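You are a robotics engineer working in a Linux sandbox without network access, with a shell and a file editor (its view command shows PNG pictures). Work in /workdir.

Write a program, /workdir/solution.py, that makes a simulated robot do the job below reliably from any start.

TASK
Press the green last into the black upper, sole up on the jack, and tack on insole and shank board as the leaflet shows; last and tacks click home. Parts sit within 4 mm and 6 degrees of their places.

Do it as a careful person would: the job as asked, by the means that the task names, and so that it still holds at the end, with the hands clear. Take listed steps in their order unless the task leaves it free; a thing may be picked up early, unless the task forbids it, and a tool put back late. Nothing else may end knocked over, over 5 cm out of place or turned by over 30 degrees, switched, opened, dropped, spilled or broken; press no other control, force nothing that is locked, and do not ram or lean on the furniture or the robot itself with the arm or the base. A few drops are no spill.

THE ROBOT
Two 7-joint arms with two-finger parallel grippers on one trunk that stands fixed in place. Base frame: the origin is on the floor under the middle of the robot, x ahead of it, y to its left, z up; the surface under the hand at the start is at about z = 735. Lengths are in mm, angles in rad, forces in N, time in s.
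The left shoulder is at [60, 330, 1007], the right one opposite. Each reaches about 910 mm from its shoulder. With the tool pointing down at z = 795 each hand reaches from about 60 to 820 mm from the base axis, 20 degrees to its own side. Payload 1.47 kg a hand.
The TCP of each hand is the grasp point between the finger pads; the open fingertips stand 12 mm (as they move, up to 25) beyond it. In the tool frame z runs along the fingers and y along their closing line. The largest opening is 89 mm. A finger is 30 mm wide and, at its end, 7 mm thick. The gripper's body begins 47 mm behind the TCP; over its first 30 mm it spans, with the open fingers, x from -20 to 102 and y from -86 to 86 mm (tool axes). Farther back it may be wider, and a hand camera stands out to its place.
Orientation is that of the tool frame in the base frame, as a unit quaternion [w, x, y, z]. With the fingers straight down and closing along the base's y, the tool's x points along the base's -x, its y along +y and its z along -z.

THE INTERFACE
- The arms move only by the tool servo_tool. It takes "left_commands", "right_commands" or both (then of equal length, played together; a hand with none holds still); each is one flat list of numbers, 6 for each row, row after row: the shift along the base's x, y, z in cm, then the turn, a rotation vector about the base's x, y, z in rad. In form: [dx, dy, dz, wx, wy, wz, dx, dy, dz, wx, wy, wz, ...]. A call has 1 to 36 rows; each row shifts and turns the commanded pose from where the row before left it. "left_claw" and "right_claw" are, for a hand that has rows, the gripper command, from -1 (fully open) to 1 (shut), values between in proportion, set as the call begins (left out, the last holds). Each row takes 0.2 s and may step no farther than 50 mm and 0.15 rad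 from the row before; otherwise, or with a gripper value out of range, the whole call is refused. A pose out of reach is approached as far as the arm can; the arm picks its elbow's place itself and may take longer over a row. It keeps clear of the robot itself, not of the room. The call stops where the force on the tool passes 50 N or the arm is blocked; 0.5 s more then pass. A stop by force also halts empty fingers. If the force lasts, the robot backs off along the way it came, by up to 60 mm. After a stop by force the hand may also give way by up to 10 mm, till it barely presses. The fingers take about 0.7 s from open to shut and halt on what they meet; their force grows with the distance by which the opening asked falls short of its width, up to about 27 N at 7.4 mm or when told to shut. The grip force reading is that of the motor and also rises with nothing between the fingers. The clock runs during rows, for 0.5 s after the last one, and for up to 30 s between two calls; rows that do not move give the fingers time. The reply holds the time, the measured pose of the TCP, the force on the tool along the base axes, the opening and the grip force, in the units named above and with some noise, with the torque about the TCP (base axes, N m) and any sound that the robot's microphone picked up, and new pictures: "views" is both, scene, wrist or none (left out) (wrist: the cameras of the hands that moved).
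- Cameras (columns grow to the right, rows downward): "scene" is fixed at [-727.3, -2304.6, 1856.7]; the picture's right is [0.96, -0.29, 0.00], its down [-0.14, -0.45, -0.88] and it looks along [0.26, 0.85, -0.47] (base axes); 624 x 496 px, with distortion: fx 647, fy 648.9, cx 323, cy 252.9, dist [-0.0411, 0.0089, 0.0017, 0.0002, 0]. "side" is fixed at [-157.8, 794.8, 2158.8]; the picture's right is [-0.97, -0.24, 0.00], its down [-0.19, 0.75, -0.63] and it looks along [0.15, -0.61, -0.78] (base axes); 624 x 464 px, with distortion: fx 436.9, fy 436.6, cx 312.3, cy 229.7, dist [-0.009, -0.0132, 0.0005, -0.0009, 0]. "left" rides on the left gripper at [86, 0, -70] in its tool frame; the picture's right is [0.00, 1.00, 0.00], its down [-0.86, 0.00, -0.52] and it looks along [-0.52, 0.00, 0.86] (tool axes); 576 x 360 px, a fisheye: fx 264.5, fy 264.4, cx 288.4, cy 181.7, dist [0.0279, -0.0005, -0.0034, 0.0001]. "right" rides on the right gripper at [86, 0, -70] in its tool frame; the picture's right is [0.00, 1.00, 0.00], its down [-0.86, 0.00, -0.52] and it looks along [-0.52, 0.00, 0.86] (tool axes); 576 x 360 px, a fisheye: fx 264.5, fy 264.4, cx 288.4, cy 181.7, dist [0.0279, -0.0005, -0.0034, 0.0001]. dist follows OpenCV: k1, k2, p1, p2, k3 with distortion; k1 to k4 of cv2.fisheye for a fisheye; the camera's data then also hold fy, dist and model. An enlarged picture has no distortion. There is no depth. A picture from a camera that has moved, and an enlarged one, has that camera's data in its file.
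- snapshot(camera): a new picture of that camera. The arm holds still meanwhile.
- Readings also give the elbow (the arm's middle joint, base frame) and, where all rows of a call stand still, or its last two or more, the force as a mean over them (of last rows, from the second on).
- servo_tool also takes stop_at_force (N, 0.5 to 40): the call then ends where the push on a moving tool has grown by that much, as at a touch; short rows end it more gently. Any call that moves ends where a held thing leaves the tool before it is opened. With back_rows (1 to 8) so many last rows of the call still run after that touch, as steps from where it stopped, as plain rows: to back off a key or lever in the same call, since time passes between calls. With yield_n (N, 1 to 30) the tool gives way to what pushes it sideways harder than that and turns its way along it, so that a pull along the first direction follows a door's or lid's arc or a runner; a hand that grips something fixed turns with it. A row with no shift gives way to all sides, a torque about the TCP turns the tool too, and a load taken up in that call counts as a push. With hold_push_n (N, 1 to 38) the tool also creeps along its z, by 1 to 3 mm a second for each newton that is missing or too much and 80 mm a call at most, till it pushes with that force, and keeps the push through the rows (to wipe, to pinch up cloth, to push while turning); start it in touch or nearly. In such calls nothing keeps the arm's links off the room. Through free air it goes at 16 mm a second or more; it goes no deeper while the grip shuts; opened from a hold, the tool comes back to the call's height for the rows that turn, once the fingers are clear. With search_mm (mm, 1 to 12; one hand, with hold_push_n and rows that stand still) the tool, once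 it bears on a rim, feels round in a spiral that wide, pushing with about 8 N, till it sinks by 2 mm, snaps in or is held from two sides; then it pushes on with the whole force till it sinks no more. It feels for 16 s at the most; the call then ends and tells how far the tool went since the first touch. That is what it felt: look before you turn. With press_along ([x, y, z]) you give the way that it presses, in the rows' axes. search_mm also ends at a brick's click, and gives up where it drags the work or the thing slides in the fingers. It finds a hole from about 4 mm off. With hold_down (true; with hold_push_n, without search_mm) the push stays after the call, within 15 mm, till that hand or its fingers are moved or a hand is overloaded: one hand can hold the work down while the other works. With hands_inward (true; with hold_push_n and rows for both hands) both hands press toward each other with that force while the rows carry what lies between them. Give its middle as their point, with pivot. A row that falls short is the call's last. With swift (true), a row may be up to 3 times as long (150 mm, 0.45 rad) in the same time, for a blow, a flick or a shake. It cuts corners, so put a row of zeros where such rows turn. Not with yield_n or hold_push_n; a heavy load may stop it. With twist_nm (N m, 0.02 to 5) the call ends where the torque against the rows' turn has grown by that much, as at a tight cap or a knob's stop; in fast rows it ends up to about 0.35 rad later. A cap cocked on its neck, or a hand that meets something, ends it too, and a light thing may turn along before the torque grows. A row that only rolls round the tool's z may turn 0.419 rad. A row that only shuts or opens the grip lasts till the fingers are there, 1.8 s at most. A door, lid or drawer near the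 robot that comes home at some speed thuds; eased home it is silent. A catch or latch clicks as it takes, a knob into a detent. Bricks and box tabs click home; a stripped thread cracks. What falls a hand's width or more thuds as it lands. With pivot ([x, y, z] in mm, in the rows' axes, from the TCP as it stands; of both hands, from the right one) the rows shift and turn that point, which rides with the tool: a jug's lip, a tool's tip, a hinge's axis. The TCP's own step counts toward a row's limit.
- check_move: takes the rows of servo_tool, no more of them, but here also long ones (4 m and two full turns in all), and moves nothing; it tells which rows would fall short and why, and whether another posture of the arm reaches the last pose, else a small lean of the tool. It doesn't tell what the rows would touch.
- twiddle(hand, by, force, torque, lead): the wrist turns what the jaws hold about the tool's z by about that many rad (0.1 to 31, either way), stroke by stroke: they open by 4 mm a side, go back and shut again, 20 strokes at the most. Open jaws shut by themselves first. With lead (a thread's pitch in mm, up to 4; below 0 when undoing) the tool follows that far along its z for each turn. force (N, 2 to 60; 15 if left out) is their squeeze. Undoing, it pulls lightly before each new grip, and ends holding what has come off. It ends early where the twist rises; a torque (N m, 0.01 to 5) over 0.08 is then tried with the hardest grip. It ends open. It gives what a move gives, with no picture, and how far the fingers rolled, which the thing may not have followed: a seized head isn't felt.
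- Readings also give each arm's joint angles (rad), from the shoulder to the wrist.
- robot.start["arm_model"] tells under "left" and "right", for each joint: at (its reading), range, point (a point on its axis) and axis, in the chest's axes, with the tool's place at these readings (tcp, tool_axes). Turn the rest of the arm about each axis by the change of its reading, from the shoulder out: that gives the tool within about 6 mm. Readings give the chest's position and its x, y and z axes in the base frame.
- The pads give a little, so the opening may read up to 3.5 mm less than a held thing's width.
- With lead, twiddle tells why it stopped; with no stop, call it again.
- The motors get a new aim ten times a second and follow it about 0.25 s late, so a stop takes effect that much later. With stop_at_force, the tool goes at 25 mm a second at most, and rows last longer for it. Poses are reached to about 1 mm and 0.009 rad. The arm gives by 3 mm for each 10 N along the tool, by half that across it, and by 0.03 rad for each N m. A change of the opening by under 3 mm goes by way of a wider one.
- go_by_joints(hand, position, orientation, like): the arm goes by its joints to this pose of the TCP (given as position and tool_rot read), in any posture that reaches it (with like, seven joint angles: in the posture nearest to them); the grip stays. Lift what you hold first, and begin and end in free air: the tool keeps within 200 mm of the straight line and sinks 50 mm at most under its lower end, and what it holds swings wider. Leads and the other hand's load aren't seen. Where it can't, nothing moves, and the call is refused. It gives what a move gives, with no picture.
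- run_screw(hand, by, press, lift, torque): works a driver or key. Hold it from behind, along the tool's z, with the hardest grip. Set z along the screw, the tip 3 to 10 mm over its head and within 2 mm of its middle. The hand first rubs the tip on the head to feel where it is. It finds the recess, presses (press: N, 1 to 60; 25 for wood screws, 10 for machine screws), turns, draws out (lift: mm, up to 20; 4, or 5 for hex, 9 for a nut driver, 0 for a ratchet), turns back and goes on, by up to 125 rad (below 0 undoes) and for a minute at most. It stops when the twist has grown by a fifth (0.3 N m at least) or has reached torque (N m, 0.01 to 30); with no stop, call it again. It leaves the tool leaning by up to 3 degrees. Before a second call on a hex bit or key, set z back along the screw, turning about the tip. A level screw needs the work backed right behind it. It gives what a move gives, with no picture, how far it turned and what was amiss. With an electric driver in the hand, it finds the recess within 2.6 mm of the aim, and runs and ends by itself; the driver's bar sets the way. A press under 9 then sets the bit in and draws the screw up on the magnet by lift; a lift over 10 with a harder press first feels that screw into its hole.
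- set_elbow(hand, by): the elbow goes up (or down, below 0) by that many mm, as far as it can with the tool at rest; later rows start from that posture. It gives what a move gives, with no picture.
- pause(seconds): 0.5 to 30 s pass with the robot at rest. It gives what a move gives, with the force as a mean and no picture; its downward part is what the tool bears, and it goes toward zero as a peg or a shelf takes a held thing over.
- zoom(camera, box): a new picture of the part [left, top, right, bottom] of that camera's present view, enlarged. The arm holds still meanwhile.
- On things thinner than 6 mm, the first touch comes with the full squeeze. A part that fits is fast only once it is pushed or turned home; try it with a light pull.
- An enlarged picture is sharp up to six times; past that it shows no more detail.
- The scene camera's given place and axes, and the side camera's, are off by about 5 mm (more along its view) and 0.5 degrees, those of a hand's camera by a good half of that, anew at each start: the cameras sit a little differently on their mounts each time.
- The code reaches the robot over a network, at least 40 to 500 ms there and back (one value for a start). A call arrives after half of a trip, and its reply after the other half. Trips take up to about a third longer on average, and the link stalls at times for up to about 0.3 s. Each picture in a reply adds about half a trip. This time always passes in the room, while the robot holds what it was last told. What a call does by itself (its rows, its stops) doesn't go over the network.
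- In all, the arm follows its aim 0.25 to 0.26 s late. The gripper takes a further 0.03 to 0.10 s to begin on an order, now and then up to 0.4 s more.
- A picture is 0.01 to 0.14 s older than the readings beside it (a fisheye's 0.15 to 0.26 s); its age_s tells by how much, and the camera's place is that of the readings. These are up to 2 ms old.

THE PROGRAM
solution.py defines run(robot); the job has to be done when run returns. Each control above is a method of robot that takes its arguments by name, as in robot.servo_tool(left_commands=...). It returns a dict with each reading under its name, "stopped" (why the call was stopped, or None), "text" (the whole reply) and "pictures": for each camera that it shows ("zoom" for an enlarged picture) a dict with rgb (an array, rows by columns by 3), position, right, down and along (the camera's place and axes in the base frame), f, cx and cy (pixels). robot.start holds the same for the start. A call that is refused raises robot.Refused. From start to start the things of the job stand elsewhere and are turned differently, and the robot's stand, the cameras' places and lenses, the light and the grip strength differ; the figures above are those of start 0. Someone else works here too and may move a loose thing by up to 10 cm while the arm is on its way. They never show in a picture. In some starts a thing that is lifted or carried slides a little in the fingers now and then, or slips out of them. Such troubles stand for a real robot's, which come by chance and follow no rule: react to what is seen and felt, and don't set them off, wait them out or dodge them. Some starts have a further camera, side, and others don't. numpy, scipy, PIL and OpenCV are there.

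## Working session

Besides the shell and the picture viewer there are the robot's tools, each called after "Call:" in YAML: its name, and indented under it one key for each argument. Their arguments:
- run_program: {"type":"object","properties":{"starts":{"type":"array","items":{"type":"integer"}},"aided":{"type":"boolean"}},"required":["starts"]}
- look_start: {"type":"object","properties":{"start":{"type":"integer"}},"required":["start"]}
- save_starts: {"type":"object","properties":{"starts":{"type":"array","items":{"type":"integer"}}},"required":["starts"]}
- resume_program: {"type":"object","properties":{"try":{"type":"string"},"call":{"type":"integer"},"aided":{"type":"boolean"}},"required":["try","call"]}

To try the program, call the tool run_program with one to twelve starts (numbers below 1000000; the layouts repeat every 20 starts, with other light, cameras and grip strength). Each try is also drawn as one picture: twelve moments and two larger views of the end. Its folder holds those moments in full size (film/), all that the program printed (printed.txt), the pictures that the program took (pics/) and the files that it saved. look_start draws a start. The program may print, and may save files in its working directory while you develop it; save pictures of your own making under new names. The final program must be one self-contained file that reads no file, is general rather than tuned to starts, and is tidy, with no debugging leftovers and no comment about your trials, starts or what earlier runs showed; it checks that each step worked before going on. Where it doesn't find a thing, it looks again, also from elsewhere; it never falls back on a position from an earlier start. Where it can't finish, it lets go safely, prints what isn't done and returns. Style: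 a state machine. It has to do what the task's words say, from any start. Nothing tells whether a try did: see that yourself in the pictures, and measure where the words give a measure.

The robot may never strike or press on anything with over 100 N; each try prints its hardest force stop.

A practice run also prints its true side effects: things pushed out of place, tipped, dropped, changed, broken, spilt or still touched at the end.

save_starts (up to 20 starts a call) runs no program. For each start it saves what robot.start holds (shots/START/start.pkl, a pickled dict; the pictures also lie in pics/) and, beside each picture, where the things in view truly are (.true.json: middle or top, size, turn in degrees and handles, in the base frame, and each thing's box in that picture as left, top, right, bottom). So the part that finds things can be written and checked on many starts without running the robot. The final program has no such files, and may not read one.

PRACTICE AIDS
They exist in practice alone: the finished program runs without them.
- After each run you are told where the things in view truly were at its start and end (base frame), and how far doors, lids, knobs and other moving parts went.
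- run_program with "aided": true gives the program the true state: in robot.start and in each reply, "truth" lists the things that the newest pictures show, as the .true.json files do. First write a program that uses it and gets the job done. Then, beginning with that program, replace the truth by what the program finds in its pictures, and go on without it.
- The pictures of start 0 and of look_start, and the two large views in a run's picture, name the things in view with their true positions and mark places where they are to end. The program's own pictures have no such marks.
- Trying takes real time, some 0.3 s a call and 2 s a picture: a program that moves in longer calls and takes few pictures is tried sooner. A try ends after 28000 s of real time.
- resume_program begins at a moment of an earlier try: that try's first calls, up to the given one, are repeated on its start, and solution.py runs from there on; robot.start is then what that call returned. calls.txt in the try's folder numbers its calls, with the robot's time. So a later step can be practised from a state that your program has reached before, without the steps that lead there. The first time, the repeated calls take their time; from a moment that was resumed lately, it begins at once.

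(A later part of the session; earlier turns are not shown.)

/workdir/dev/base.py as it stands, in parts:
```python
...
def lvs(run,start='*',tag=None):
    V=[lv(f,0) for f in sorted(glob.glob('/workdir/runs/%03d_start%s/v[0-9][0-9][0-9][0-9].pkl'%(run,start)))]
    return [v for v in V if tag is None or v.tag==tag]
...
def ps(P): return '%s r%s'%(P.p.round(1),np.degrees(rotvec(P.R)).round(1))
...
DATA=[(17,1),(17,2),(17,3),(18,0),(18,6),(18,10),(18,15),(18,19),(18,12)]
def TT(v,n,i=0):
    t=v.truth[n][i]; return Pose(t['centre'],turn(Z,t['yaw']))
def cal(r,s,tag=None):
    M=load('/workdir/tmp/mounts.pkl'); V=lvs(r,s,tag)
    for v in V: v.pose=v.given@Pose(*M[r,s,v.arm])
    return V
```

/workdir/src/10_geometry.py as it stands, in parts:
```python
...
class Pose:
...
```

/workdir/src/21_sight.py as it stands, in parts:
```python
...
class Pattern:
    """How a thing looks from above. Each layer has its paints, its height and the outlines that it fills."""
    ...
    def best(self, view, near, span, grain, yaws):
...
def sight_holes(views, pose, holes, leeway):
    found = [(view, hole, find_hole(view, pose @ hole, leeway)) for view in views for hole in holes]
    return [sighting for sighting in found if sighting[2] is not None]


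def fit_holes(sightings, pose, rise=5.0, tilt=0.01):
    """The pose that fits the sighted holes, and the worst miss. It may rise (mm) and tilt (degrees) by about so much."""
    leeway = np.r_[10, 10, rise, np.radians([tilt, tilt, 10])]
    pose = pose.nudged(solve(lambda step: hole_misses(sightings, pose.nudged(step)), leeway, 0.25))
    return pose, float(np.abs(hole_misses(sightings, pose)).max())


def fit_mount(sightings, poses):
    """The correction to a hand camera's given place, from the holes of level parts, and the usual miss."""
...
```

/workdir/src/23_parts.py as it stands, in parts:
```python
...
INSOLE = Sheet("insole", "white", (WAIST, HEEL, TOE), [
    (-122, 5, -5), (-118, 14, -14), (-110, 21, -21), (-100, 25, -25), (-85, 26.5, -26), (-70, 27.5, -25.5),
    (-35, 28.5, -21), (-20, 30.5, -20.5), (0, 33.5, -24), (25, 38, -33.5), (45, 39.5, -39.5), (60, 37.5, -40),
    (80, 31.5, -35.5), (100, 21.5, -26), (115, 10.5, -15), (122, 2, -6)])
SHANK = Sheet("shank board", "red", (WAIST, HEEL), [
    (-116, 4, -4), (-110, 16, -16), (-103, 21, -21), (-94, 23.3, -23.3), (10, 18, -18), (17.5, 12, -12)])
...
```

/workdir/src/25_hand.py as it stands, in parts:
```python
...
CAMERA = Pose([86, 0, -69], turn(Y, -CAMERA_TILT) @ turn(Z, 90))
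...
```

```bash
cd /workdir
cat > tmp/t8.py <<'E'
exec(open('/workdir/dev/base.py').read())
I=Pose([450,-30,752]);S=Pose([445,-120,752])
for mode in('given','tool'):
  for arm in('right','left'):
    C=[v for v in lvs(19,10,'settled') if v.arm==arm]; C=[v for i,v in enumerate(C)]
    if mode=='tool':
        for v in C: v.given=v.pose=Pose(*v.tools[arm][:2])@CAMERA
    sights=[[k for v in C for k in sight_holes([v],sh.pattern.best(v,P.p,20,1.5,[0])[1],sh.holes,5)] for sh,P in((INSOLE,I),(SHANK,S))]
    m,res=fit_mount(sights,[I,S])
    for v in C: v.pose=v.given@m
    print(mode,arm,len(C),ps(m),'%.2f'%res,fit_holes(sights[0],I)[0].p-I.p)
    print('   ',*[fit_holes([k for k in sights[0] if k[0] is v],I)[0].p-I.p for v in C])
E
python3 tmp/t8.py
```

```text
given right 6 [-2.9 -0.4  4.8] r[-0.  -0.1 -0.1] 0.18 [-0.34  0.17 -1.67]
    [-0.42  0.19 -1.58] [-0.33  0.25 -1.69] [-0.32 -0.05 -1.56] [-0.5  0.  -1.5] [-0.37  0.21 -1.51] [-0.11  0.27 -1.42]
given left 7 [ 1.5 -0.4  0.3] r[0.3 0.2 0. ] 0.14 [ 0.22 -0.07  0.19]
    [ 0.23 -0.07  0.29] [0.21 0.11 0.1 ] [ 0.33 -0.04  0.15] [ 0.17 -0.11  0.18] [ 0.23 -0.15  0.09] [ 0.3  -0.17  0.37] [-0.16 -0.14 -0.12]
tool right 6 [-2.7 -0.2  4.5] r[ 0.  -0.2 -0.2] 0.11 [ 0.06 -0.09 -0.56]
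    [ 0.   -0.13 -0.45] [ 0.09 -0.05 -0.55] [-0.03 -0.16 -0.38] [-0.02 -0.19 -0.41] [ 0.48  0.1  -0.23] [-0.   -0.08 -0.57]
tool left 7 [ 1.5 -0.  -0.6] r[0.3 0.1 0.4] 0.18 [ 0.05 -0.09 -0.4 ]
    [-0.02 -0.17 -0.25] [ 0.45  0.23 -0.34] [-0.   -0.13 -0.51] [-0.09 -0.17 -0.19] [-0.01 -0.19 -0.2 ] [ 0.2  -0.04 -0.35] [ 0.01  0.02 -0.54]
```

```bash
cd /workdir && ls -la . src dev && wc -l src/*.py
```

```text
.:
total 88
drwxr-xr-x  9 agent agent  4096 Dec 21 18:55 .
drwxr-xr-x 22 root  root   4096 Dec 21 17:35 ..
drwxr-xr-x  2 agent agent  4096 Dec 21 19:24 dev
drwxr-xr-x  2 agent agent  4096 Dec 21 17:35 pics
drwxr-xr-x 28 agent agent  4096 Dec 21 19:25 runs
drwxr-xr-x 22 agent agent  4096 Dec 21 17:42 shots
-rw-r--r--  1 agent agent 43999 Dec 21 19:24 solution.py
drwxr-xr-x  2 agent agent  4096 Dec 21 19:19 src
drwxr-xr-x  3 agent agent  4096 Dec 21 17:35 start0
-rw-r--r--  1 agent agent   862 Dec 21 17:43 tab.py
drwxr-xr-x  2 agent agent  4096 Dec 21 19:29 tmp

dev:
total 108
drwxr-xr-x 2 agent agent 4096 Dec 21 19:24 .
drwxr-xr-x 9 agent agent 4096 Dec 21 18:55 ..
-rw-r--r-- 1 agent agent 2188 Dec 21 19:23 base.py
-rw-r--r-- 1 agent agent 1624 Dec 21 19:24 dbg.py
-rw-r--r-- 1 agent agent  803 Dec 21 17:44 e1.py
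-rw-r--r-- 1 agent agent  648 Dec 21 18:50 e10.py
-rw-r--r-- 1 agent agent 1080 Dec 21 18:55 e11.py
-rw-r--r-- 1 agent agent 1527 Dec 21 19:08 e12.py
-rw-r--r-- 1 agent agent  812 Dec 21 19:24 e13.py
-rw-r--r-- 1 agent agent  652 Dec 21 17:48 e2.py
-rw-r--r-- 1 agent agent 1344 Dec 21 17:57 e3.py
-rw-r--r-- 1 agent agent 1243 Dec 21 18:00 e4.py
-rw-r--r-- 1 agent agent  342 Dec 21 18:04 e5.py
-rw-r--r-- 1 agent agent 1415 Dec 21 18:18 e6.py
-rw-r--r-- 1 agent agent 1220 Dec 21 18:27 e7.py
-rw-r--r-- 1 agent agent 2383 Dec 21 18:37 e8.py
-rw-r--r-- 1 agent agent 1933 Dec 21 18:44 e9.py
-rw-r--r-- 1 agent agent 1827 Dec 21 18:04 flip.py
-rw-r--r-- 1 agent agent 2063 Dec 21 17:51 geo.py
-rw-r--r-- 1 agent agent 1360 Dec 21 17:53 kin.py
-rw-r--r-- 1 agent agent 3986 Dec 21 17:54 lib0.py
-rw-r--r-- 1 agent agent  478 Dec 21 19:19 mkshapes.py
-rw-r--r-- 1 agent agent 4867 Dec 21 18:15 model.py
-rw-r--r-- 1 agent agent  630 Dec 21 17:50 mont.py
-rwxr-xr-x 1 agent agent  149 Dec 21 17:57 p.sh
-rw-r--r-- 1 agent agent  371 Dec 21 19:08 vs.py

src:
total 64
drwxr-xr-x 2 agent agent  4096 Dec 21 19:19 .
drwxr-xr-x 9 agent agent  4096 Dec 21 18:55 ..
-rw-r--r-- 1 agent agent  4622 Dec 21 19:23 10_geometry.py
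-rw-r--r-- 1 agent agent  7717 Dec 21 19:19 20_shapes.py
-rw-r--r-- 1 agent agent  8077 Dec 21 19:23 21_sight.py
-rw-r--r-- 1 agent agent  2671 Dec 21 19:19 22_tables.py
-rw-r--r-- 1 agent agent  2136 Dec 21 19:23 23_parts.py
-rw-r--r-- 1 agent agent  1440 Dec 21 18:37 25_hand.py
-rw-r--r-- 1 agent agent 14091 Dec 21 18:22 30_arm.py
-rw-r--r-- 1 agent agent   809 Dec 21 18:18 35_cell.py
  133 src/10_geometry.py
  156 src/20_shapes.py
  153 src/21_sight.py
   29 src/22_tables.py
   45 src/23_parts.py
   32 src/25_hand.py
  295 src/30_arm.py
   23 src/35_cell.py
  866 total
```

```bash
cd /workdir && cat src/0*.py src/10_geometry.py src/20_shapes.py
```

```text
import functools
import itertools

import cv2
import numpy as np
from scipy import ndimage
from scipy.interpolate import PchipInterpolator
from scipy.spatial import cKDTree
from scipy.spatial.transform import Rotation

# ---------------------------------------------------------------- geometry (mm, base frame)

X, Y, Z = np.eye(3)


def unit(v):
    v = np.asarray(v, float)
    return v / np.maximum(np.linalg.norm(v, axis=-1, keepdims=True), 1e-12)


def spin(vector):
    return Rotation.from_rotvec(vector).as_matrix()


def turn(axis, degrees):
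    return spin(np.radians(degrees) * unit(axis))


def rotvec(R):
    return Rotation.from_matrix(R).as_rotvec()


def angle(a, b):
    return float(np.degrees(np.arccos(np.clip(unit(a) @ unit(b), -1, 1))))


def heading(v):
    return float(np.degrees(np.arctan2(v[1], v[0])))


def frame(x, z):
    """The rotation with this z axis whose x axis is as near to x as can be."""
    z = unit(z)
    x = unit(x - z * (z @ x))
    return np.column_stack([x, np.cross(z, x), z])


class Pose:
    def __init__(self, p=(0, 0, 0), R=np.eye(3)):
        self.p, self.R = np.array(p, float), np.array(R, float)

    def __matmul__(self, other):
        if isinstance(other, Pose):
            return Pose(self @ other.p, self.R @ other.R)
        return np.asarray(other, float) @ self.R.T + self.p

    @property
    def inv(self):
        return Pose(-self.R.T @ self.p, self.R.T)

    def shifted(self, by):
        return Pose(self.p + by, self.R)

    def nudged(self, step):
        """Shifted by step[:3] and turned about its origin by step[3:], in the base's axes."""
        return Pose(self.p + step[:3], spin(step[3:]) @ self.R)

    def off(self, other):
        """Distance (mm) and angle (degrees) to another pose."""
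        return float(np.linalg.norm(self.p - other.p)), float(np.degrees(np.linalg.norm(rotvec(self.R @ other.R.T))))


class View:
    """A picture with its camera. The mount is the correction to the camera's given place."""

    def __init__(self, picture, mount=Pose(), hands=()):
        self.rgb, self.hands = np.asarray(picture["rgb"]), list(hands)
        axes = np.column_stack([picture["right"], picture["down"], picture["along"]])
        self.given = Pose(picture["position"], Rotation.from_matrix(axes).as_matrix())
        self.pose = self.given @ mount
        self.f = float(picture["f"])
        self.centre = np.array([picture["cx"], picture["cy"]], float)
        self.fisheye = np.array(picture["dist"], float) if picture.get("model") == "fisheye" else None
        self.tones = None

    def _bend(self, theta):
        return theta * (1 + sum(k * theta ** (2 * i + 2) for i, k in enumerate(self.fisheye)))

    def project(self, points, pose=None):
        pose = pose or self.pose
        q = (np.asarray(points, float) - pose.p) @ pose.R
        if self.fisheye is None:
            return self.f * q[..., :2] / np.maximum(q[..., 2:], 1) + self.centre
        r = np.maximum(np.linalg.norm(q[..., :2], axis=-1, keepdims=True), 1e-9)
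        return self.f * q[..., :2] / r * self._bend(np.minimum(np.arctan2(r, q[..., 2:]), 1.6)) + self.centre

    def rays(self, pixels):
        xy = (np.asarray(pixels, float) - self.centre) / self.f
        r = np.maximum(np.linalg.norm(xy, axis=-1, keepdims=True), 1e-9)
        if self.fisheye is not None:
            theta = r
            for _ in range(5):
                theta = theta * r / self._bend(theta)
            xy = xy / r * np.tan(np.minimum(theta, 1.5))
        return unit(np.concatenate([xy, np.ones_like(r)], -1)) @ self.pose.R.T

    def on_plane(self, pixels, point, normal=Z):
        d = self.rays(pixels)
        return self.pose.p + d * ((point - self.pose.p) @ normal / (d @ normal))[..., None]

    def scale(self, point):
        """Pixels to the millimetre at a point."""
        q = (np.asarray(point, float) - self.pose.p) @ self.pose.R
        return self.f / max(q[2] if self.fisheye is None else np.linalg.norm(q), 1)

    def shows(self, pixels, margin=2):
        size = np.array(self.rgb.shape[1::-1])
        return np.all((pixels >= margin) & (pixels <= size - 1 - margin), axis=-1)


def sample(image, pixels):
    pixels = np.asarray(pixels, np.float32)
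    return cv2.remap(image, pixels[..., 0], pixels[..., 1], cv2.INTER_LINEAR, borderMode=cv2.BORDER_REPLICATE)


def triangulate(views, pixels):
    M, b = np.zeros((3, 3)), np.zeros(3)
    for view, pixel in zip(views, pixels):
        d = view.rays(pixel)
        across = np.eye(3) - np.outer(d, d)
        M, b = M + across, b + across @ view.pose.p
    return np.linalg.solve(M, b)

# ---------------------------------------------------------------- shapes and how they are fitted to pictures


class Solid:
    """A shape given as rings of corners, one behind the other."""

    def __init__(self, corners):
        self.corners = corners
        step = np.roll(corners, -1, 1) - corners
        self.points = np.concatenate([corners + step * k / 3 for k in range(3)], 1).reshape(-1, 3)
        self.middle = (self.points.min(0) + self.points.max(0)) / 2

    def mask(self, view, pose):
        rings = np.clip(view.project(pose @ self.corners), -2000, 3000)
        mask = np.zeros(view.rgb.shape[:2], np.uint8)
        for a, b in zip(rings, rings[1:]):
            fill(mask, np.concatenate([a, b]))
        return mask

    def outline(self, view, pose, mask):
        """The points on the silhouette (their numbers) and the outward normals in the picture."""
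        contours = cv2.findContours(mask, cv2.RETR_EXTERNAL, cv2.CHAIN_APPROX_NONE)[0]
        edge = max(contours, key=len)[:, 0].astype(float) if contours else np.zeros((0, 2))
        normal = unit((np.roll(edge, -5, 0) - np.roll(edge, 5, 0))[:, ::-1] * [-1, 1])
        keep = view.shows(edge, 6) & (np.arange(len(edge)) % 5 == 0)
        edge, normal = edge[keep], normal[keep]
        pixels = view.project(pose @ self.points)
        near = cKDTree(pixels).query(edge, 5)[1]
        outmost = np.einsum("ikj,ij->ik", pixels[near], normal).argmax(1)
        return near[np.arange(len(near)), outmost], normal


def loft(table, ends):
    """A shoe-shaped solid: x to the toe, z from the sole to the ankle, origin in the middle of the sole.

    Each row of the table is a cross-section from heel to toe: its middle y, the z of its sole and top, and its half
    width at seven levels. The ends give the x of heel and toe at those levels.
    """
    table, (back, front) = np.array(table, float), np.array(ends, float)
    at = np.linspace(0, 1, 3 * len(table) - 2)
    rows = PchipInterpolator(np.linspace(0, 1, len(table)), table)(at)
    x = back + (front - back) * (1 - np.cos(np.pi * at[:, None])) / 2
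    sole, top, middle, half = rows[:, 1:2], rows[:, 2:3], rows[:, :1], rows[:, 3:]
    z = sole + 6 * (np.arange(7) > 0) + np.array([0, 0, 0.2, 0.45, 0.7, 0.9, 1]) * (top - sole - 6)
    left, right = (np.stack([x, middle + side * half, z], -1) for side in (1, -1))
    return Solid(np.concatenate([left, right[:, ::-1]], 1))


def lathe(stations, radii):
    """A solid that is round about x."""
    x = np.linspace(stations[0], stations[-1], 21)[:, None]
    radius, about = np.interp(x, stations, radii), np.linspace(0, 2 * np.pi, 20, endpoint=False)
    return Solid(np.stack([x + 0 * about, radius * np.cos(about), radius * np.sin(about)], -1))


def fill(mask, pixels):
    cv2.fillConvexPoly(mask, cv2.convexHull(np.round(pixels * 8).astype(np.int32)), 1, cv2.LINE_8, 3)


def disc(radius):
    size = 2 * max(1, int(round(radius))) + 1
    return cv2.getStructuringElement(cv2.MORPH_ELLIPSE, (size, size))


def tones(rgb):
    """Brightness, and red and blue against green, all as logarithms."""
    log = np.log(cv2.GaussianBlur(rgb.astype(np.float32), (0, 0), 0.8) + 6)
    return np.dstack([log[..., 1], log[..., 0] - log[..., 1], log[..., 2] - log[..., 1]])


def likeness(view, mask, hidden, margin):
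    """For each pixel, how much more its colour belongs to the inside of the mask than to its surroundings."""
    cells = np.clip((tones(view.rgb) - [1.7, -0.6, -0.6]) / [0.125, 0.0375, 0.0375], 0, 31).astype(int)
    cells = cells @ [1024, 32, 1]
    inside = cv2.erode(mask, disc(margin / 2)) > hidden
    around = cv2.dilate(mask, disc(margin + 14)) > cv2.dilate(mask, disc(margin / 2)) + hidden
    share = []
    for region in (inside, around):
        counts = np.bincount(cells[region], minlength=32**3).reshape(32, 32, 32) / max(region.sum(), 1)
        share.append(ndimage.gaussian_filter(counts, (1.0, 0.7, 0.7)).ravel())
    return ((share[0] + 1e-6) / (share[0] + share[1] + 6e-6)).astype(np.float32)[cells]


def find_edges(view, like, pixels, normal, reach):
    """Where, along each normal, the thing's colour ends; and how clearly."""
    steps = np.arange(-reach - 6, reach + 7)
    line = pixels[:, None] + normal[:, None] * steps[:, None]
    total = np.cumsum(sample(like, line), 1)
    drop = (2 * total[:, 5:-6] - total[:, :-11] - total[:, 10:-1])[:, : 2 * reach + 2] / 5
    where = steps[5:-6][: 2 * reach + 2] + 0.5
    best = (drop * np.exp(-0.35 * (where / reach) ** 2)).argmax(1)
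    rows = np.arange(len(best))
    fine = where[best][:, None] + np.arange(-3, 3.1, 0.5)
    colour = sample(view.rgb.astype(np.float32), pixels[:, None] + normal[:, None] * fine[..., None])
    slope = np.linalg.norm(colour[:, 2:] - colour[:, :-2], axis=-1) ** 3 + 1e-6
    return (slope * fine[:, 1:-1]).sum(1) / slope.sum(1), np.clip(drop[rows, best] * 2 - 0.3, 0, 1)


def hidden_by(view, solids):
    hidden = np.zeros(view.rgb.shape[:2], np.uint8)
    for corners in solids:
        if ((corners - view.pose.p) @ view.pose.R[:, 2]).min() > 5:
            fill(hidden, np.clip(view.project(corners), -2000, 3000))
    return hidden


def match_outline(shape, view, pose, hidden, reach_mm, like=None):
    """Pairs the silhouette's points with edges in the picture."""
    reach = int(max(3, reach_mm * view.scale(pose.p)))
    mask = shape.mask(view, pose)
    if like is None:
        like = likeness(view, mask, hidden, min(reach, 14))
    index, normal = shape.outline(view, pose, mask)
    pixels = view.project(pose @ shape.points[index])
    keep = view.shows(pixels, 4)
    keep[keep] = hidden[pixels[keep, 1].astype(int), pixels[keep, 0].astype(int)] == 0
    index, normal, pixels = index[keep], normal[keep], pixels[keep]
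    if len(index) == 0:
        return index, normal, pixels, np.zeros(0), like
    along, weight = find_edges(view, like, pixels, normal, reach)
    return index, normal, pixels + normal * along[:, None], weight, like


def fit_shape(shape, views, pose, leeway, reach=(12, 8, 5, 3, 2), solids=()):
    """Moves the pose till the silhouette lies on the edges in all views.

    The leeway says how far the pose is expected to move along and about the base's axes (mm, degrees).
    Returns the pose and the share of the visible silhouette that lies on an edge.
    """
    leeway = np.array(leeway, float) * np.r_[np.ones(3), np.full(3, np.pi / 180)]
    hidden = [hidden_by(view, list(solids) + view.hands) for view in views]
    first, step, agree = pose, np.zeros(6), 0.0
    for reach_mm in reach:
        likes = [None] * len(views)
        for _ in range(2):
            matches = [match_outline(shape, v, pose, h, reach_mm, k) for v, h, k in zip(views, hidden, likes)]
            likes = [m[4] for m in matches]
            weight = np.concatenate([m[3] for m in matches])
            if weight.sum() < 10:
                return pose, 0.0

            def misses(step):
                moved = first.nudged(step)
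                return np.concatenate([
                    ((v.project(moved @ shape.points[i]) - edge) * normal).sum(1) / v.scale(moved.p)
                    for v, (i, normal, edge, _, _) in zip(views, matches)])

            for _ in range(4):
                miss = misses(step)
                J = np.column_stack([(misses(step + 1e-4 * e) - miss) / 1e-4 for e in np.eye(6)])
                w = 0.3 * weight / (1 + (miss / (0.1 + reach_mm / 3)) ** 2) ** 2
                step = step - np.linalg.solve(J.T * w @ J + np.diag(leeway**-2), J.T * w @ miss + step / leeway**2)
            pose = first.nudged(step)
            agree = float(np.mean((np.abs(misses(step)) < 0.75 * reach_mm) & (weight > 0.2)))
    return pose, agree
cat: 'src/0*.py': No such file or directory
```

```bash
cd /workdir && cat src/21_sight.py src/23_parts.py src/25_hand.py; cut -c1-200 src/22_tables.py | head -70
```

```text
# ---------------------------------------------------------------- colours, patterns and holes

# The ranges of each paint's tones, counted from those of the bench's mat.
PAINTS = {
    "mat": ((-0.9, 0.5), (-0.05, 0.05), (-0.05, 0.05)),
    "green": ((-1.5, -0.25), (-0.03, 0.08), (-0.16, -0.04)),
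    "black": ((-2.6, -0.65), (0.07, 0.2), (0.06, 0.165)),
    "steel": ((-2.6, -0.45), (0.0, 0.14), (0.13, 0.27)),
    "white": ((-0.4, 0.9), (0.08, 0.22), (0.03, 0.2)),
    "red": ((-1.7, -0.4), (0.72, 1.1), (-0.14, 0.1)),
    "orange": ((-2.2, -0.1), (0.58, 1.0), (-0.95, -0.33)),
    "yellow": ((-1.6, 0.7), (0.1, 0.5), (-2.0, -0.55)),
}


def balanced(view):
    """The view's tones, counted from those of the mat in it, which takes out the exposure and the colour cast."""
    if view.tones is None:
        all_tones, usual = tones(view.rgb), np.array([5.0, -0.16, -0.09])
        mat = all_tones[np.all(np.abs(all_tones - usual) < [0.7, 0.1, 0.1], axis=-1)]
        if len(mat) > 0.02 * all_tones[..., 0].size:
            usual = np.median(mat[mat[:, 0] >= np.median(mat[:, 0])], axis=0)
        view.tones = all_tones - usual.astype(np.float32)
    return view.tones


def paint(view, name):
    """For each pixel, from 0 to 1, whether it has this paint."""
    low, high = np.array(PAINTS[name], np.float32).T
    inside = np.minimum(balanced(view) - low, high - balanced(view)) / np.float32([0.2, 0.04, 0.04])
    return np.clip(inside.min(-1) + 0.5, 0, 1)


def level_grid(middle, reach, grain):
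    """A square of points on the level plane through the middle; x grows down its rows and y along them."""
    offsets = np.arange(-round(reach / grain), round(reach / grain) + 1) * grain
    return middle + offsets[:, None, None] * X + offsets[None, :, None] * Y


def lay(view, image, points):
    """What an image of the view's size holds at a grid of points, and which of these are in sight."""
    pixels = np.clip(view.project(points), -10, 5000)
    hidden = cv2.dilate(hidden_by(view, view.hands), disc(4))
    return sample(image, pixels), view.shows(pixels) & (sample(hidden, pixels) == 0)


class Pattern:
    """How a thing looks from above. Each layer has its paints, its height and the outlines that it fills."""

    def __init__(self, *layers):
        self.layers = layers
        self.reach = max(np.linalg.norm(o, axis=1).max() for _, _, outlines in layers for o in outlines) + 12

    @functools.lru_cache(maxsize=None)
    def kernels(self, grain):
        half, kernels = int(self.reach / grain) + 1, []
        for _, _, outlines in self.layers:
            mask = np.zeros((4 * (2 * half + 1),) * 2, np.uint8)
            for outline in outlines:
                cv2.fillPoly(mask, [np.round((np.array(outline)[:, ::-1] / grain + half) * 4 + 1.5).astype(np.int32)], 1)
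            ring = cv2.dilate(mask, disc(4 * max(8 / grain, 3))) - mask
            kernel = (mask / mask.sum() - ring / ring.sum()).astype(np.float32) * 8
            kernels.append(cv2.resize(kernel, (2 * half + 1,) * 2, interpolation=cv2.INTER_AREA))
        return kernels

    def best(self, view, near, span, grain, yaws):
        points = level_grid(near, span + self.reach, grain)
        plans = []
        for paints, height, _ in self.layers:
            image = np.minimum(sum(paint(view, name) for name in paints), 1)
            share, seen = lay(view, cv2.GaussianBlur(image, (0, 0), 0.1 + 0.4 * grain * view.scale(near)), points + height * Z)
            plans.append(np.float32((2 * share - 1) * seen))
        allowed = np.linalg.norm(points - near, axis=-1) <= span
        found = -1.0, None
        for yaw in yaws:
            score = 0
            for plan, kernel in zip(plans, self.kernels(grain)):
                turned = cv2.warpAffine(kernel, cv2.getRotationMatrix2D((len(kernel) // 2,) * 2, yaw, 1), kernel.shape)
                score = score + cv2.filter2D(plan, -1, turned, borderType=cv2.BORDER_CONSTANT) / len(plans)
            score = np.where(allowed, score, -1)
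            if score.max() > found[0]:
                found = float(score.max()), Pose(points[np.unravel_index(score.argmax(), score.shape)], turn(Z, yaw))
        return found

    def search(self, view, near, span, yaw=0.0, swing=180.0):
        """The best match (0 to 1) and its pose, at the level of the point near and within span of it."""
        score, pose = self.best(view, near, span, 4.0, yaw + np.arange(-swing, swing + 1, 6.0))
        if score < 0.25:
            return score, pose
        return self.best(view, pose.p, 7, 1.0, heading(pose.R[:, 0]) + np.arange(-4, 4.1, 1.0))


def find_hole(view, point, leeway=3.0, radius=2.0):
    """The pixel of the middle of the hole that lies in a level face near the point, or None."""
    grain = radius / 6
    points = level_grid(point, leeway + 3.5 * radius, grain)
    pixels = view.project(points)
    patch = sample(cv2.GaussianBlur(view.rgb, (0, 0), max(0.5, 0.5 * grain * view.scale(point))), pixels)
    contrast = np.linalg.norm(np.log((patch + 8.0) / (cv2.medianBlur(patch, 33) + 8.0)), axis=-1).astype(np.float32)
    away = np.hypot(*np.mgrid[-11:12, -11:12])
    inside, around = away < 5.5, (away > 8) & (away < 11)
    score = cv2.filter2D(np.minimum(contrast, 0.6), -1, inside / inside.sum() - around / around.sum())
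    score[(np.linalg.norm(points - point, axis=-1) > leeway) | ~view.shows(pixels, 2 * radius * view.scale(point))] = 0
    if score.max() < 0.2:
        return None
    middle = points[np.unravel_index(score.argmax(), score.shape)]
    for _ in range(4):
        away = np.linalg.norm(points - middle, axis=-1) / radius
        level = max(np.percentile(contrast[away < 0.7], 20), 0.15)
        weight = np.clip(2 * contrast / level - 0.5, 0, 1) * (away < 1.6) + 1e-9
        middle = (points * weight[..., None]).sum((0, 1)) / weight.sum()
    return view.project(middle) if 0.55 < np.sqrt(weight.sum() / np.pi) / 6 < 1.45 else None


def solve(misses, leeway, slack):
    """The small step, within about the leeway, that makes the misses least; those far over the slack count little."""
    leeway, step = np.array(leeway, float), np.zeros(len(leeway))
    for wide in (30, 10, 5, 3, 2, 2, 2):
        miss = misses(step)
        J = np.column_stack([(misses(step + 1e-5 * e) - miss) / 1e-5 for e in np.eye(len(step))])
        w = 1 / slack**2 / (1 + (miss / slack / wide) ** 2) ** 2
        step = step - np.linalg.solve(J.T * w @ J + np.diag(leeway**-2), J.T * w @ miss + step / leeway**2)
    return step


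def hole_misses(sightings, pose, mount=None):
    """How far (mm) a part's holes are from where they were seen. A sighting is a view, a hole and its pixel."""
    return np.concatenate([(view.project(pose @ hole, mount and view.given @ mount) - pixel) / view.scale(pose.p)
                           for view, hole, pixel in sightings])


def sight_holes(views, pose, holes, leeway):
    found = [(view, hole, find_hole(view, pose @ hole, leeway)) for view in views for hole in holes]
    return [sighting for sighting in found if sighting[2] is not None]


def fit_holes(sightings, pose, rise=5.0, tilt=0.01):
    """The pose that fits the sighted holes, and the worst miss. It may rise (mm) and tilt (degrees) by about so much."""
    leeway = np.r_[10, 10, rise, np.radians([tilt, tilt, 10])]
    pose = pose.nudged(solve(lambda step: hole_misses(sightings, pose.nudged(step)), leeway, 0.25))
    return pose, float(np.abs(hole_misses(sightings, pose)).max())


def fit_mount(sightings, poses):
    """The correction to a hand camera's given place, from the holes of level parts, and the usual miss."""
    def misses(step):
        mount, moves = Pose().nudged(step[:6]), step[6:].reshape(-1, 4)
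        return np.concatenate([hole_misses(seen, pose.nudged(np.r_[move[:3], 0, 0, move[3]]), mount)
                               for seen, pose, move in zip(sightings, poses, moves)])

    step = solve(misses, [4, 4, 8, 0.01, 0.01, 0.01] + [15, 15, 0.5, 0.1] * len(poses), 0.25)
    return Pose().nudged(step[:6]), float(np.percentile(np.abs(misses(step)), 85))

# ---------------------------------------------------------------- the parts

BENCH = 735.0
SOLE = 124.0  # the height of the last's sole over the bench when it is on the jack
RAILS = 14.0  # the height of the rails on which the sheets are laid out
THICK = 3.0


def rectangle(x, y):
    return [(x[0], y[0]), (x[1], y[0]), (x[1], y[1]), (x[0], y[1])]


class Sheet:
    """The insole or the shank board. Its frame is on the upper face, at the waist hole, with x to the toe."""

    GRIP = -53.0  # between two rails

    def __init__(self, name, colour, holes, edges):
        self.name, self.holes = name, np.outer(holes, X)
        x, left, right = np.array(edges, float).T
        self.outline = np.r_[np.c_[x, left], np.c_[x, right][::-1]]
        self.pattern = Pattern(((colour,), 0, [self.outline]))
        self.points = np.c_[self.outline, np.zeros(len(self.outline))]
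        left, right = (np.interp(self.GRIP - 15, x, side) for side in (left, right))
        self.width, self.centre = left - right, (left + right) / 2


HEEL, WAIST, TOE = -95.0, 0.0, 75.0
INSOLE = Sheet("insole", "white", (WAIST, HEEL, TOE), [
    (-122, 5, -5), (-118, 14, -14), (-110, 21, -21), (-100, 25, -25), (-85, 26.5, -26), (-70, 27.5, -25.5),
    (-35, 28.5, -21), (-20, 30.5, -20.5), (0, 33.5, -24), (25, 38, -33.5), (45, 39.5, -39.5), (60, 37.5, -40),
    (80, 31.5, -35.5), (100, 21.5, -26), (115, 10.5, -15), (122, 2, -6)])
SHANK = Sheet("shank board", "red", (WAIST, HEEL), [
    (-116, 4, -4), (-110, 16, -16), (-103, 21, -21), (-94, 23.3, -23.3), (10, 18, -18), (17.5, 12, -12)])

JACK = Pattern(
    (("steel", "orange"), 12, [rectangle((-138, 138), (-54, 54))]),
    (("orange",), 77, [rectangle((72, 91), (-25, 25)),
                       [(-45, 39), (-90, 39), (-116, 28), (-127, 11), (-127, -11), (-116, -28), (-90, -39), (-45, -39),
                        (-45, -26), (-85, -26), (-103, -14), (-103, 14), (-85, 26), (-45, 26)]]))

# A tack's frame is under its head, with x along the pin.
HEAD, PIN, FLANGE = 16.2, 16.6, 6.05
SPOOL = lathe((-HEAD, -15.6, -14, -13.2, -3, -2.2, 0), (5.4, FLANGE, FLANGE, 4.9, 4.9, FLANGE, FLANGE))
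# ---------------------------------------------------------------- the gripper

OPEN = 89.0
DOWNWARD = np.diag([1.0, -1.0, -1.0])  # fingers down, closing along y, the camera on the far side
CAMERA_TILT = 31.15
CAMERA = Pose([86, 0, -69], turn(Y, -CAMERA_TILT) @ turn(Z, 90))


def box(x, y, z):
    return np.array(list(itertools.product(x, y, z)), float)


def tip_reach(gap):
    """How far the fingertips stand beyond the TCP: the fingers swing forward on their links as they close."""
    return float(np.sqrt(55**2 - (gap / 2 - 9) ** 2) - 29.7)


def hand_solids(gap, camera=True):
    """The gripper as boxes in the tool frame."""
    tip, half = tip_reach(gap), gap / 2
    solids = [box((-22, 22), (-52, 52), (-80, -47)), box((-40, 40), (-52, 52), (-150, -80))]
    for s in (1, -1):
        solids += [box((-15.5, 15.5), (s * half, s * (half + 7)), (tip - 40, tip)),
                   box((-10, 10), (s * half, s * (half + 13)), (tip - 42, tip - 8)),
                   box((-13, 13), (s * half, s * (half + 27)), (tip - 58, tip - 36)),
                   np.vstack([box((-13, 13), (s * half, s * (half + 36)), (tip - 50,)),
                              box((-13, 13), (s * 15, s * 62), (-80,))])]
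    if camera:
        solids += [box((-58, -30), (-20, 20), (-125, -72)), box((74, 108), (-16, 16), (-98, -60)),
                   np.vstack([box((74, 88), (-8, 8), (-86,)), box((25, 42), (-8, 8), (-125,))])]
    return solids


UPPER = loft([
    [-0.8, 0.1, 71.1, 0, 0, 0, 0, 0, 0, 0], [-0.5, 0.2, 73.4, 9.3, 8.6, 8.9, 8.5, 7.7, 7, 6.7],
    [-0.3, 0.2, 73, 19.6, 19, 19.1, 18.2, 16.8, 15.6, 15], [-0.3, 0.3, 72.5, 27.7, 26.5, 26.4, 25.3, 23.2, 21.5, 20.4],
    [-0.4, 0.3, 71.9, 33.2, 31.4, 31.1, 29.7, 26.5, 24.4, 23.4], [-0.8, 0.4, 71.2, 36.5, 35.1, 34.2, 31.9, 28.7, 26.1, 25],
    [-1.2, 0.5, 70.3, 37.1, 35.9, 34.6, 31.9, 29, 26.3, 25.2], [-1.8, 0.7, 69.7, 36, 35.2, 34, 31.6, 28.6, 25.9, 24.8],
    [-2.9, 0.7, 69.7, 35, 33.8, 32.7, 30.9, 28.1, 25.1, 24.5], [-4.1, 0.9, 70.2, 35.2, 34.1, 32.8, 31, 29, 24.9, 21.9],
    [-3.6, 1, 63.3, 38.7, 37.1, 35.9, 34.1, 31.9, 23.7, 15.6], [-2.1, 1.2, 53.1, 43.2, 41.8, 40.9, 39.1, 34.1, 20, 2.6],
    [-0.2, 1.3, 45.4, 47.7, 46.1, 45.7, 43.6, 35.6, 22.2, 3.5], [1.3, 1.6, 41.1, 48.1, 46.6, 46.6, 45.3, 37.9, 23.1, 4.5],
    [2.3, 1.7, 37.6, 43.7, 43.3, 43.2, 42.1, 37.6, 22.6, 5.5], [3.1, 1.8, 35.5, 37.2, 37.5, 37.6, 36.8, 33.9, 21.4, 6.6],
    [3.3, 1.9, 33.8, 30.5, 31, 31.1, 30.5, 28.8, 20.4, 7.5], [3.2, 1.9, 33.1, 22.8, 23.5, 23.3, 22.9, 22.6, 18.4, 7.6],
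    [3, 1.8, 32.6, 15.6, 15.4, 15.3, 15.1, 14.9, 13.7, 6.5], [2.5, 1.7, 32.9, 7.2, 6.1, 6.1, 6.2, 6.3, 6.8, 3.7],
    [2, 1.7, 30.9, 0, 0, 0, 0, 0, 0, 0],
], [[-130.9, -128.1, -127.8, -126.6, -123.2, -120.5, -119.1], [132.5, 130.3, 129.8, 129.8, 129.5, 129.9, 129.8]])

LAST = loft([
    [-0.6, 1.2, 83.8, 0, 0, 0, 0, 0, 0, 0], [-0.5, 1.1, 84.5, 8.2, 8.9, 8.6, 8.2, 7, 6.6, 6.3],
    [-0.4, 0.9, 85.2, 16, 16.6, 16.6, 16.4, 14.5, 13, 12.1], [-0.3, 0.8, 85, 22.2, 22.9, 23.8, 22.2, 19.8, 17.6, 16.2],
    [-0.4, 0.8, 85.2, 25.5, 27, 27.9, 25, 21.9, 19.8, 18.1], [-0.3, 0.8, 85.2, 27.7, 30.1, 30.5, 27.5, 23.7, 21.2, 19.3],
    [-0.4, 1.1, 85.2, 28.5, 31, 30.7, 27.9, 23.8, 20.8, 19.7], [-0.3, 1.7, 85.2, 28.5, 31.2, 31.2, 28.2, 23.3, 19.6, 19],
    [-0.4, 2.1, 85.4, 27.2, 29.8, 31.6, 28.5, 22.5, 17.7, 16], [-1.8, 2.3, 84.6, 28.5, 29.4, 30.9, 29.2, 21.7, 13.1, 8.4],
    [-2.6, 2.1, 69.9, 31.1, 32, 32.5, 31.5, 24, 8.3, 0.9], [-2.4, 1.6, 57.5, 36, 36.5, 36.4, 35.9, 27.9, 10, 1],
    [-1, 1.2, 48.3, 39.7, 40.6, 40.2, 40, 27.6, 11.6, 1], [0.4, 1.2, 42.8, 40.6, 41.7, 40.8, 39, 26.8, 12.4, 1],
    [1.5, 1.6, 39.2, 37.2, 38.3, 37.4, 34.9, 26.3, 12.5, 1], [1.7, 2.7, 36.5, 31.3, 32.3, 32.1, 29.9, 24.4, 11.6, 1],
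    [2.1, 4.2, 34.8, 24.8, 25.8, 25.5, 23.7, 20, 10.1, 1], [2.2, 6, 33.5, 17.9, 19, 18.5, 17.2, 14.3, 7.7, 1.1],
    [2, 7.7, 32.7, 11, 11.6, 11.7, 11.1, 9.1, 5.4, 1.1], [1.5, 9.3, 32.2, 5.3, 5.7, 5.9, 5.7, 4.8, 3.1, 1.1],
    [0.9, 11, 32.1, 0, 0, 0, 0, 0, 0, 0],
], [[-121.1, -122.6, -123.9, -121.7, -117.3, -114.2, -112.8], [126.7, 126.8, 126.3, 125.1, 120, 112.3, 106.1]])
```

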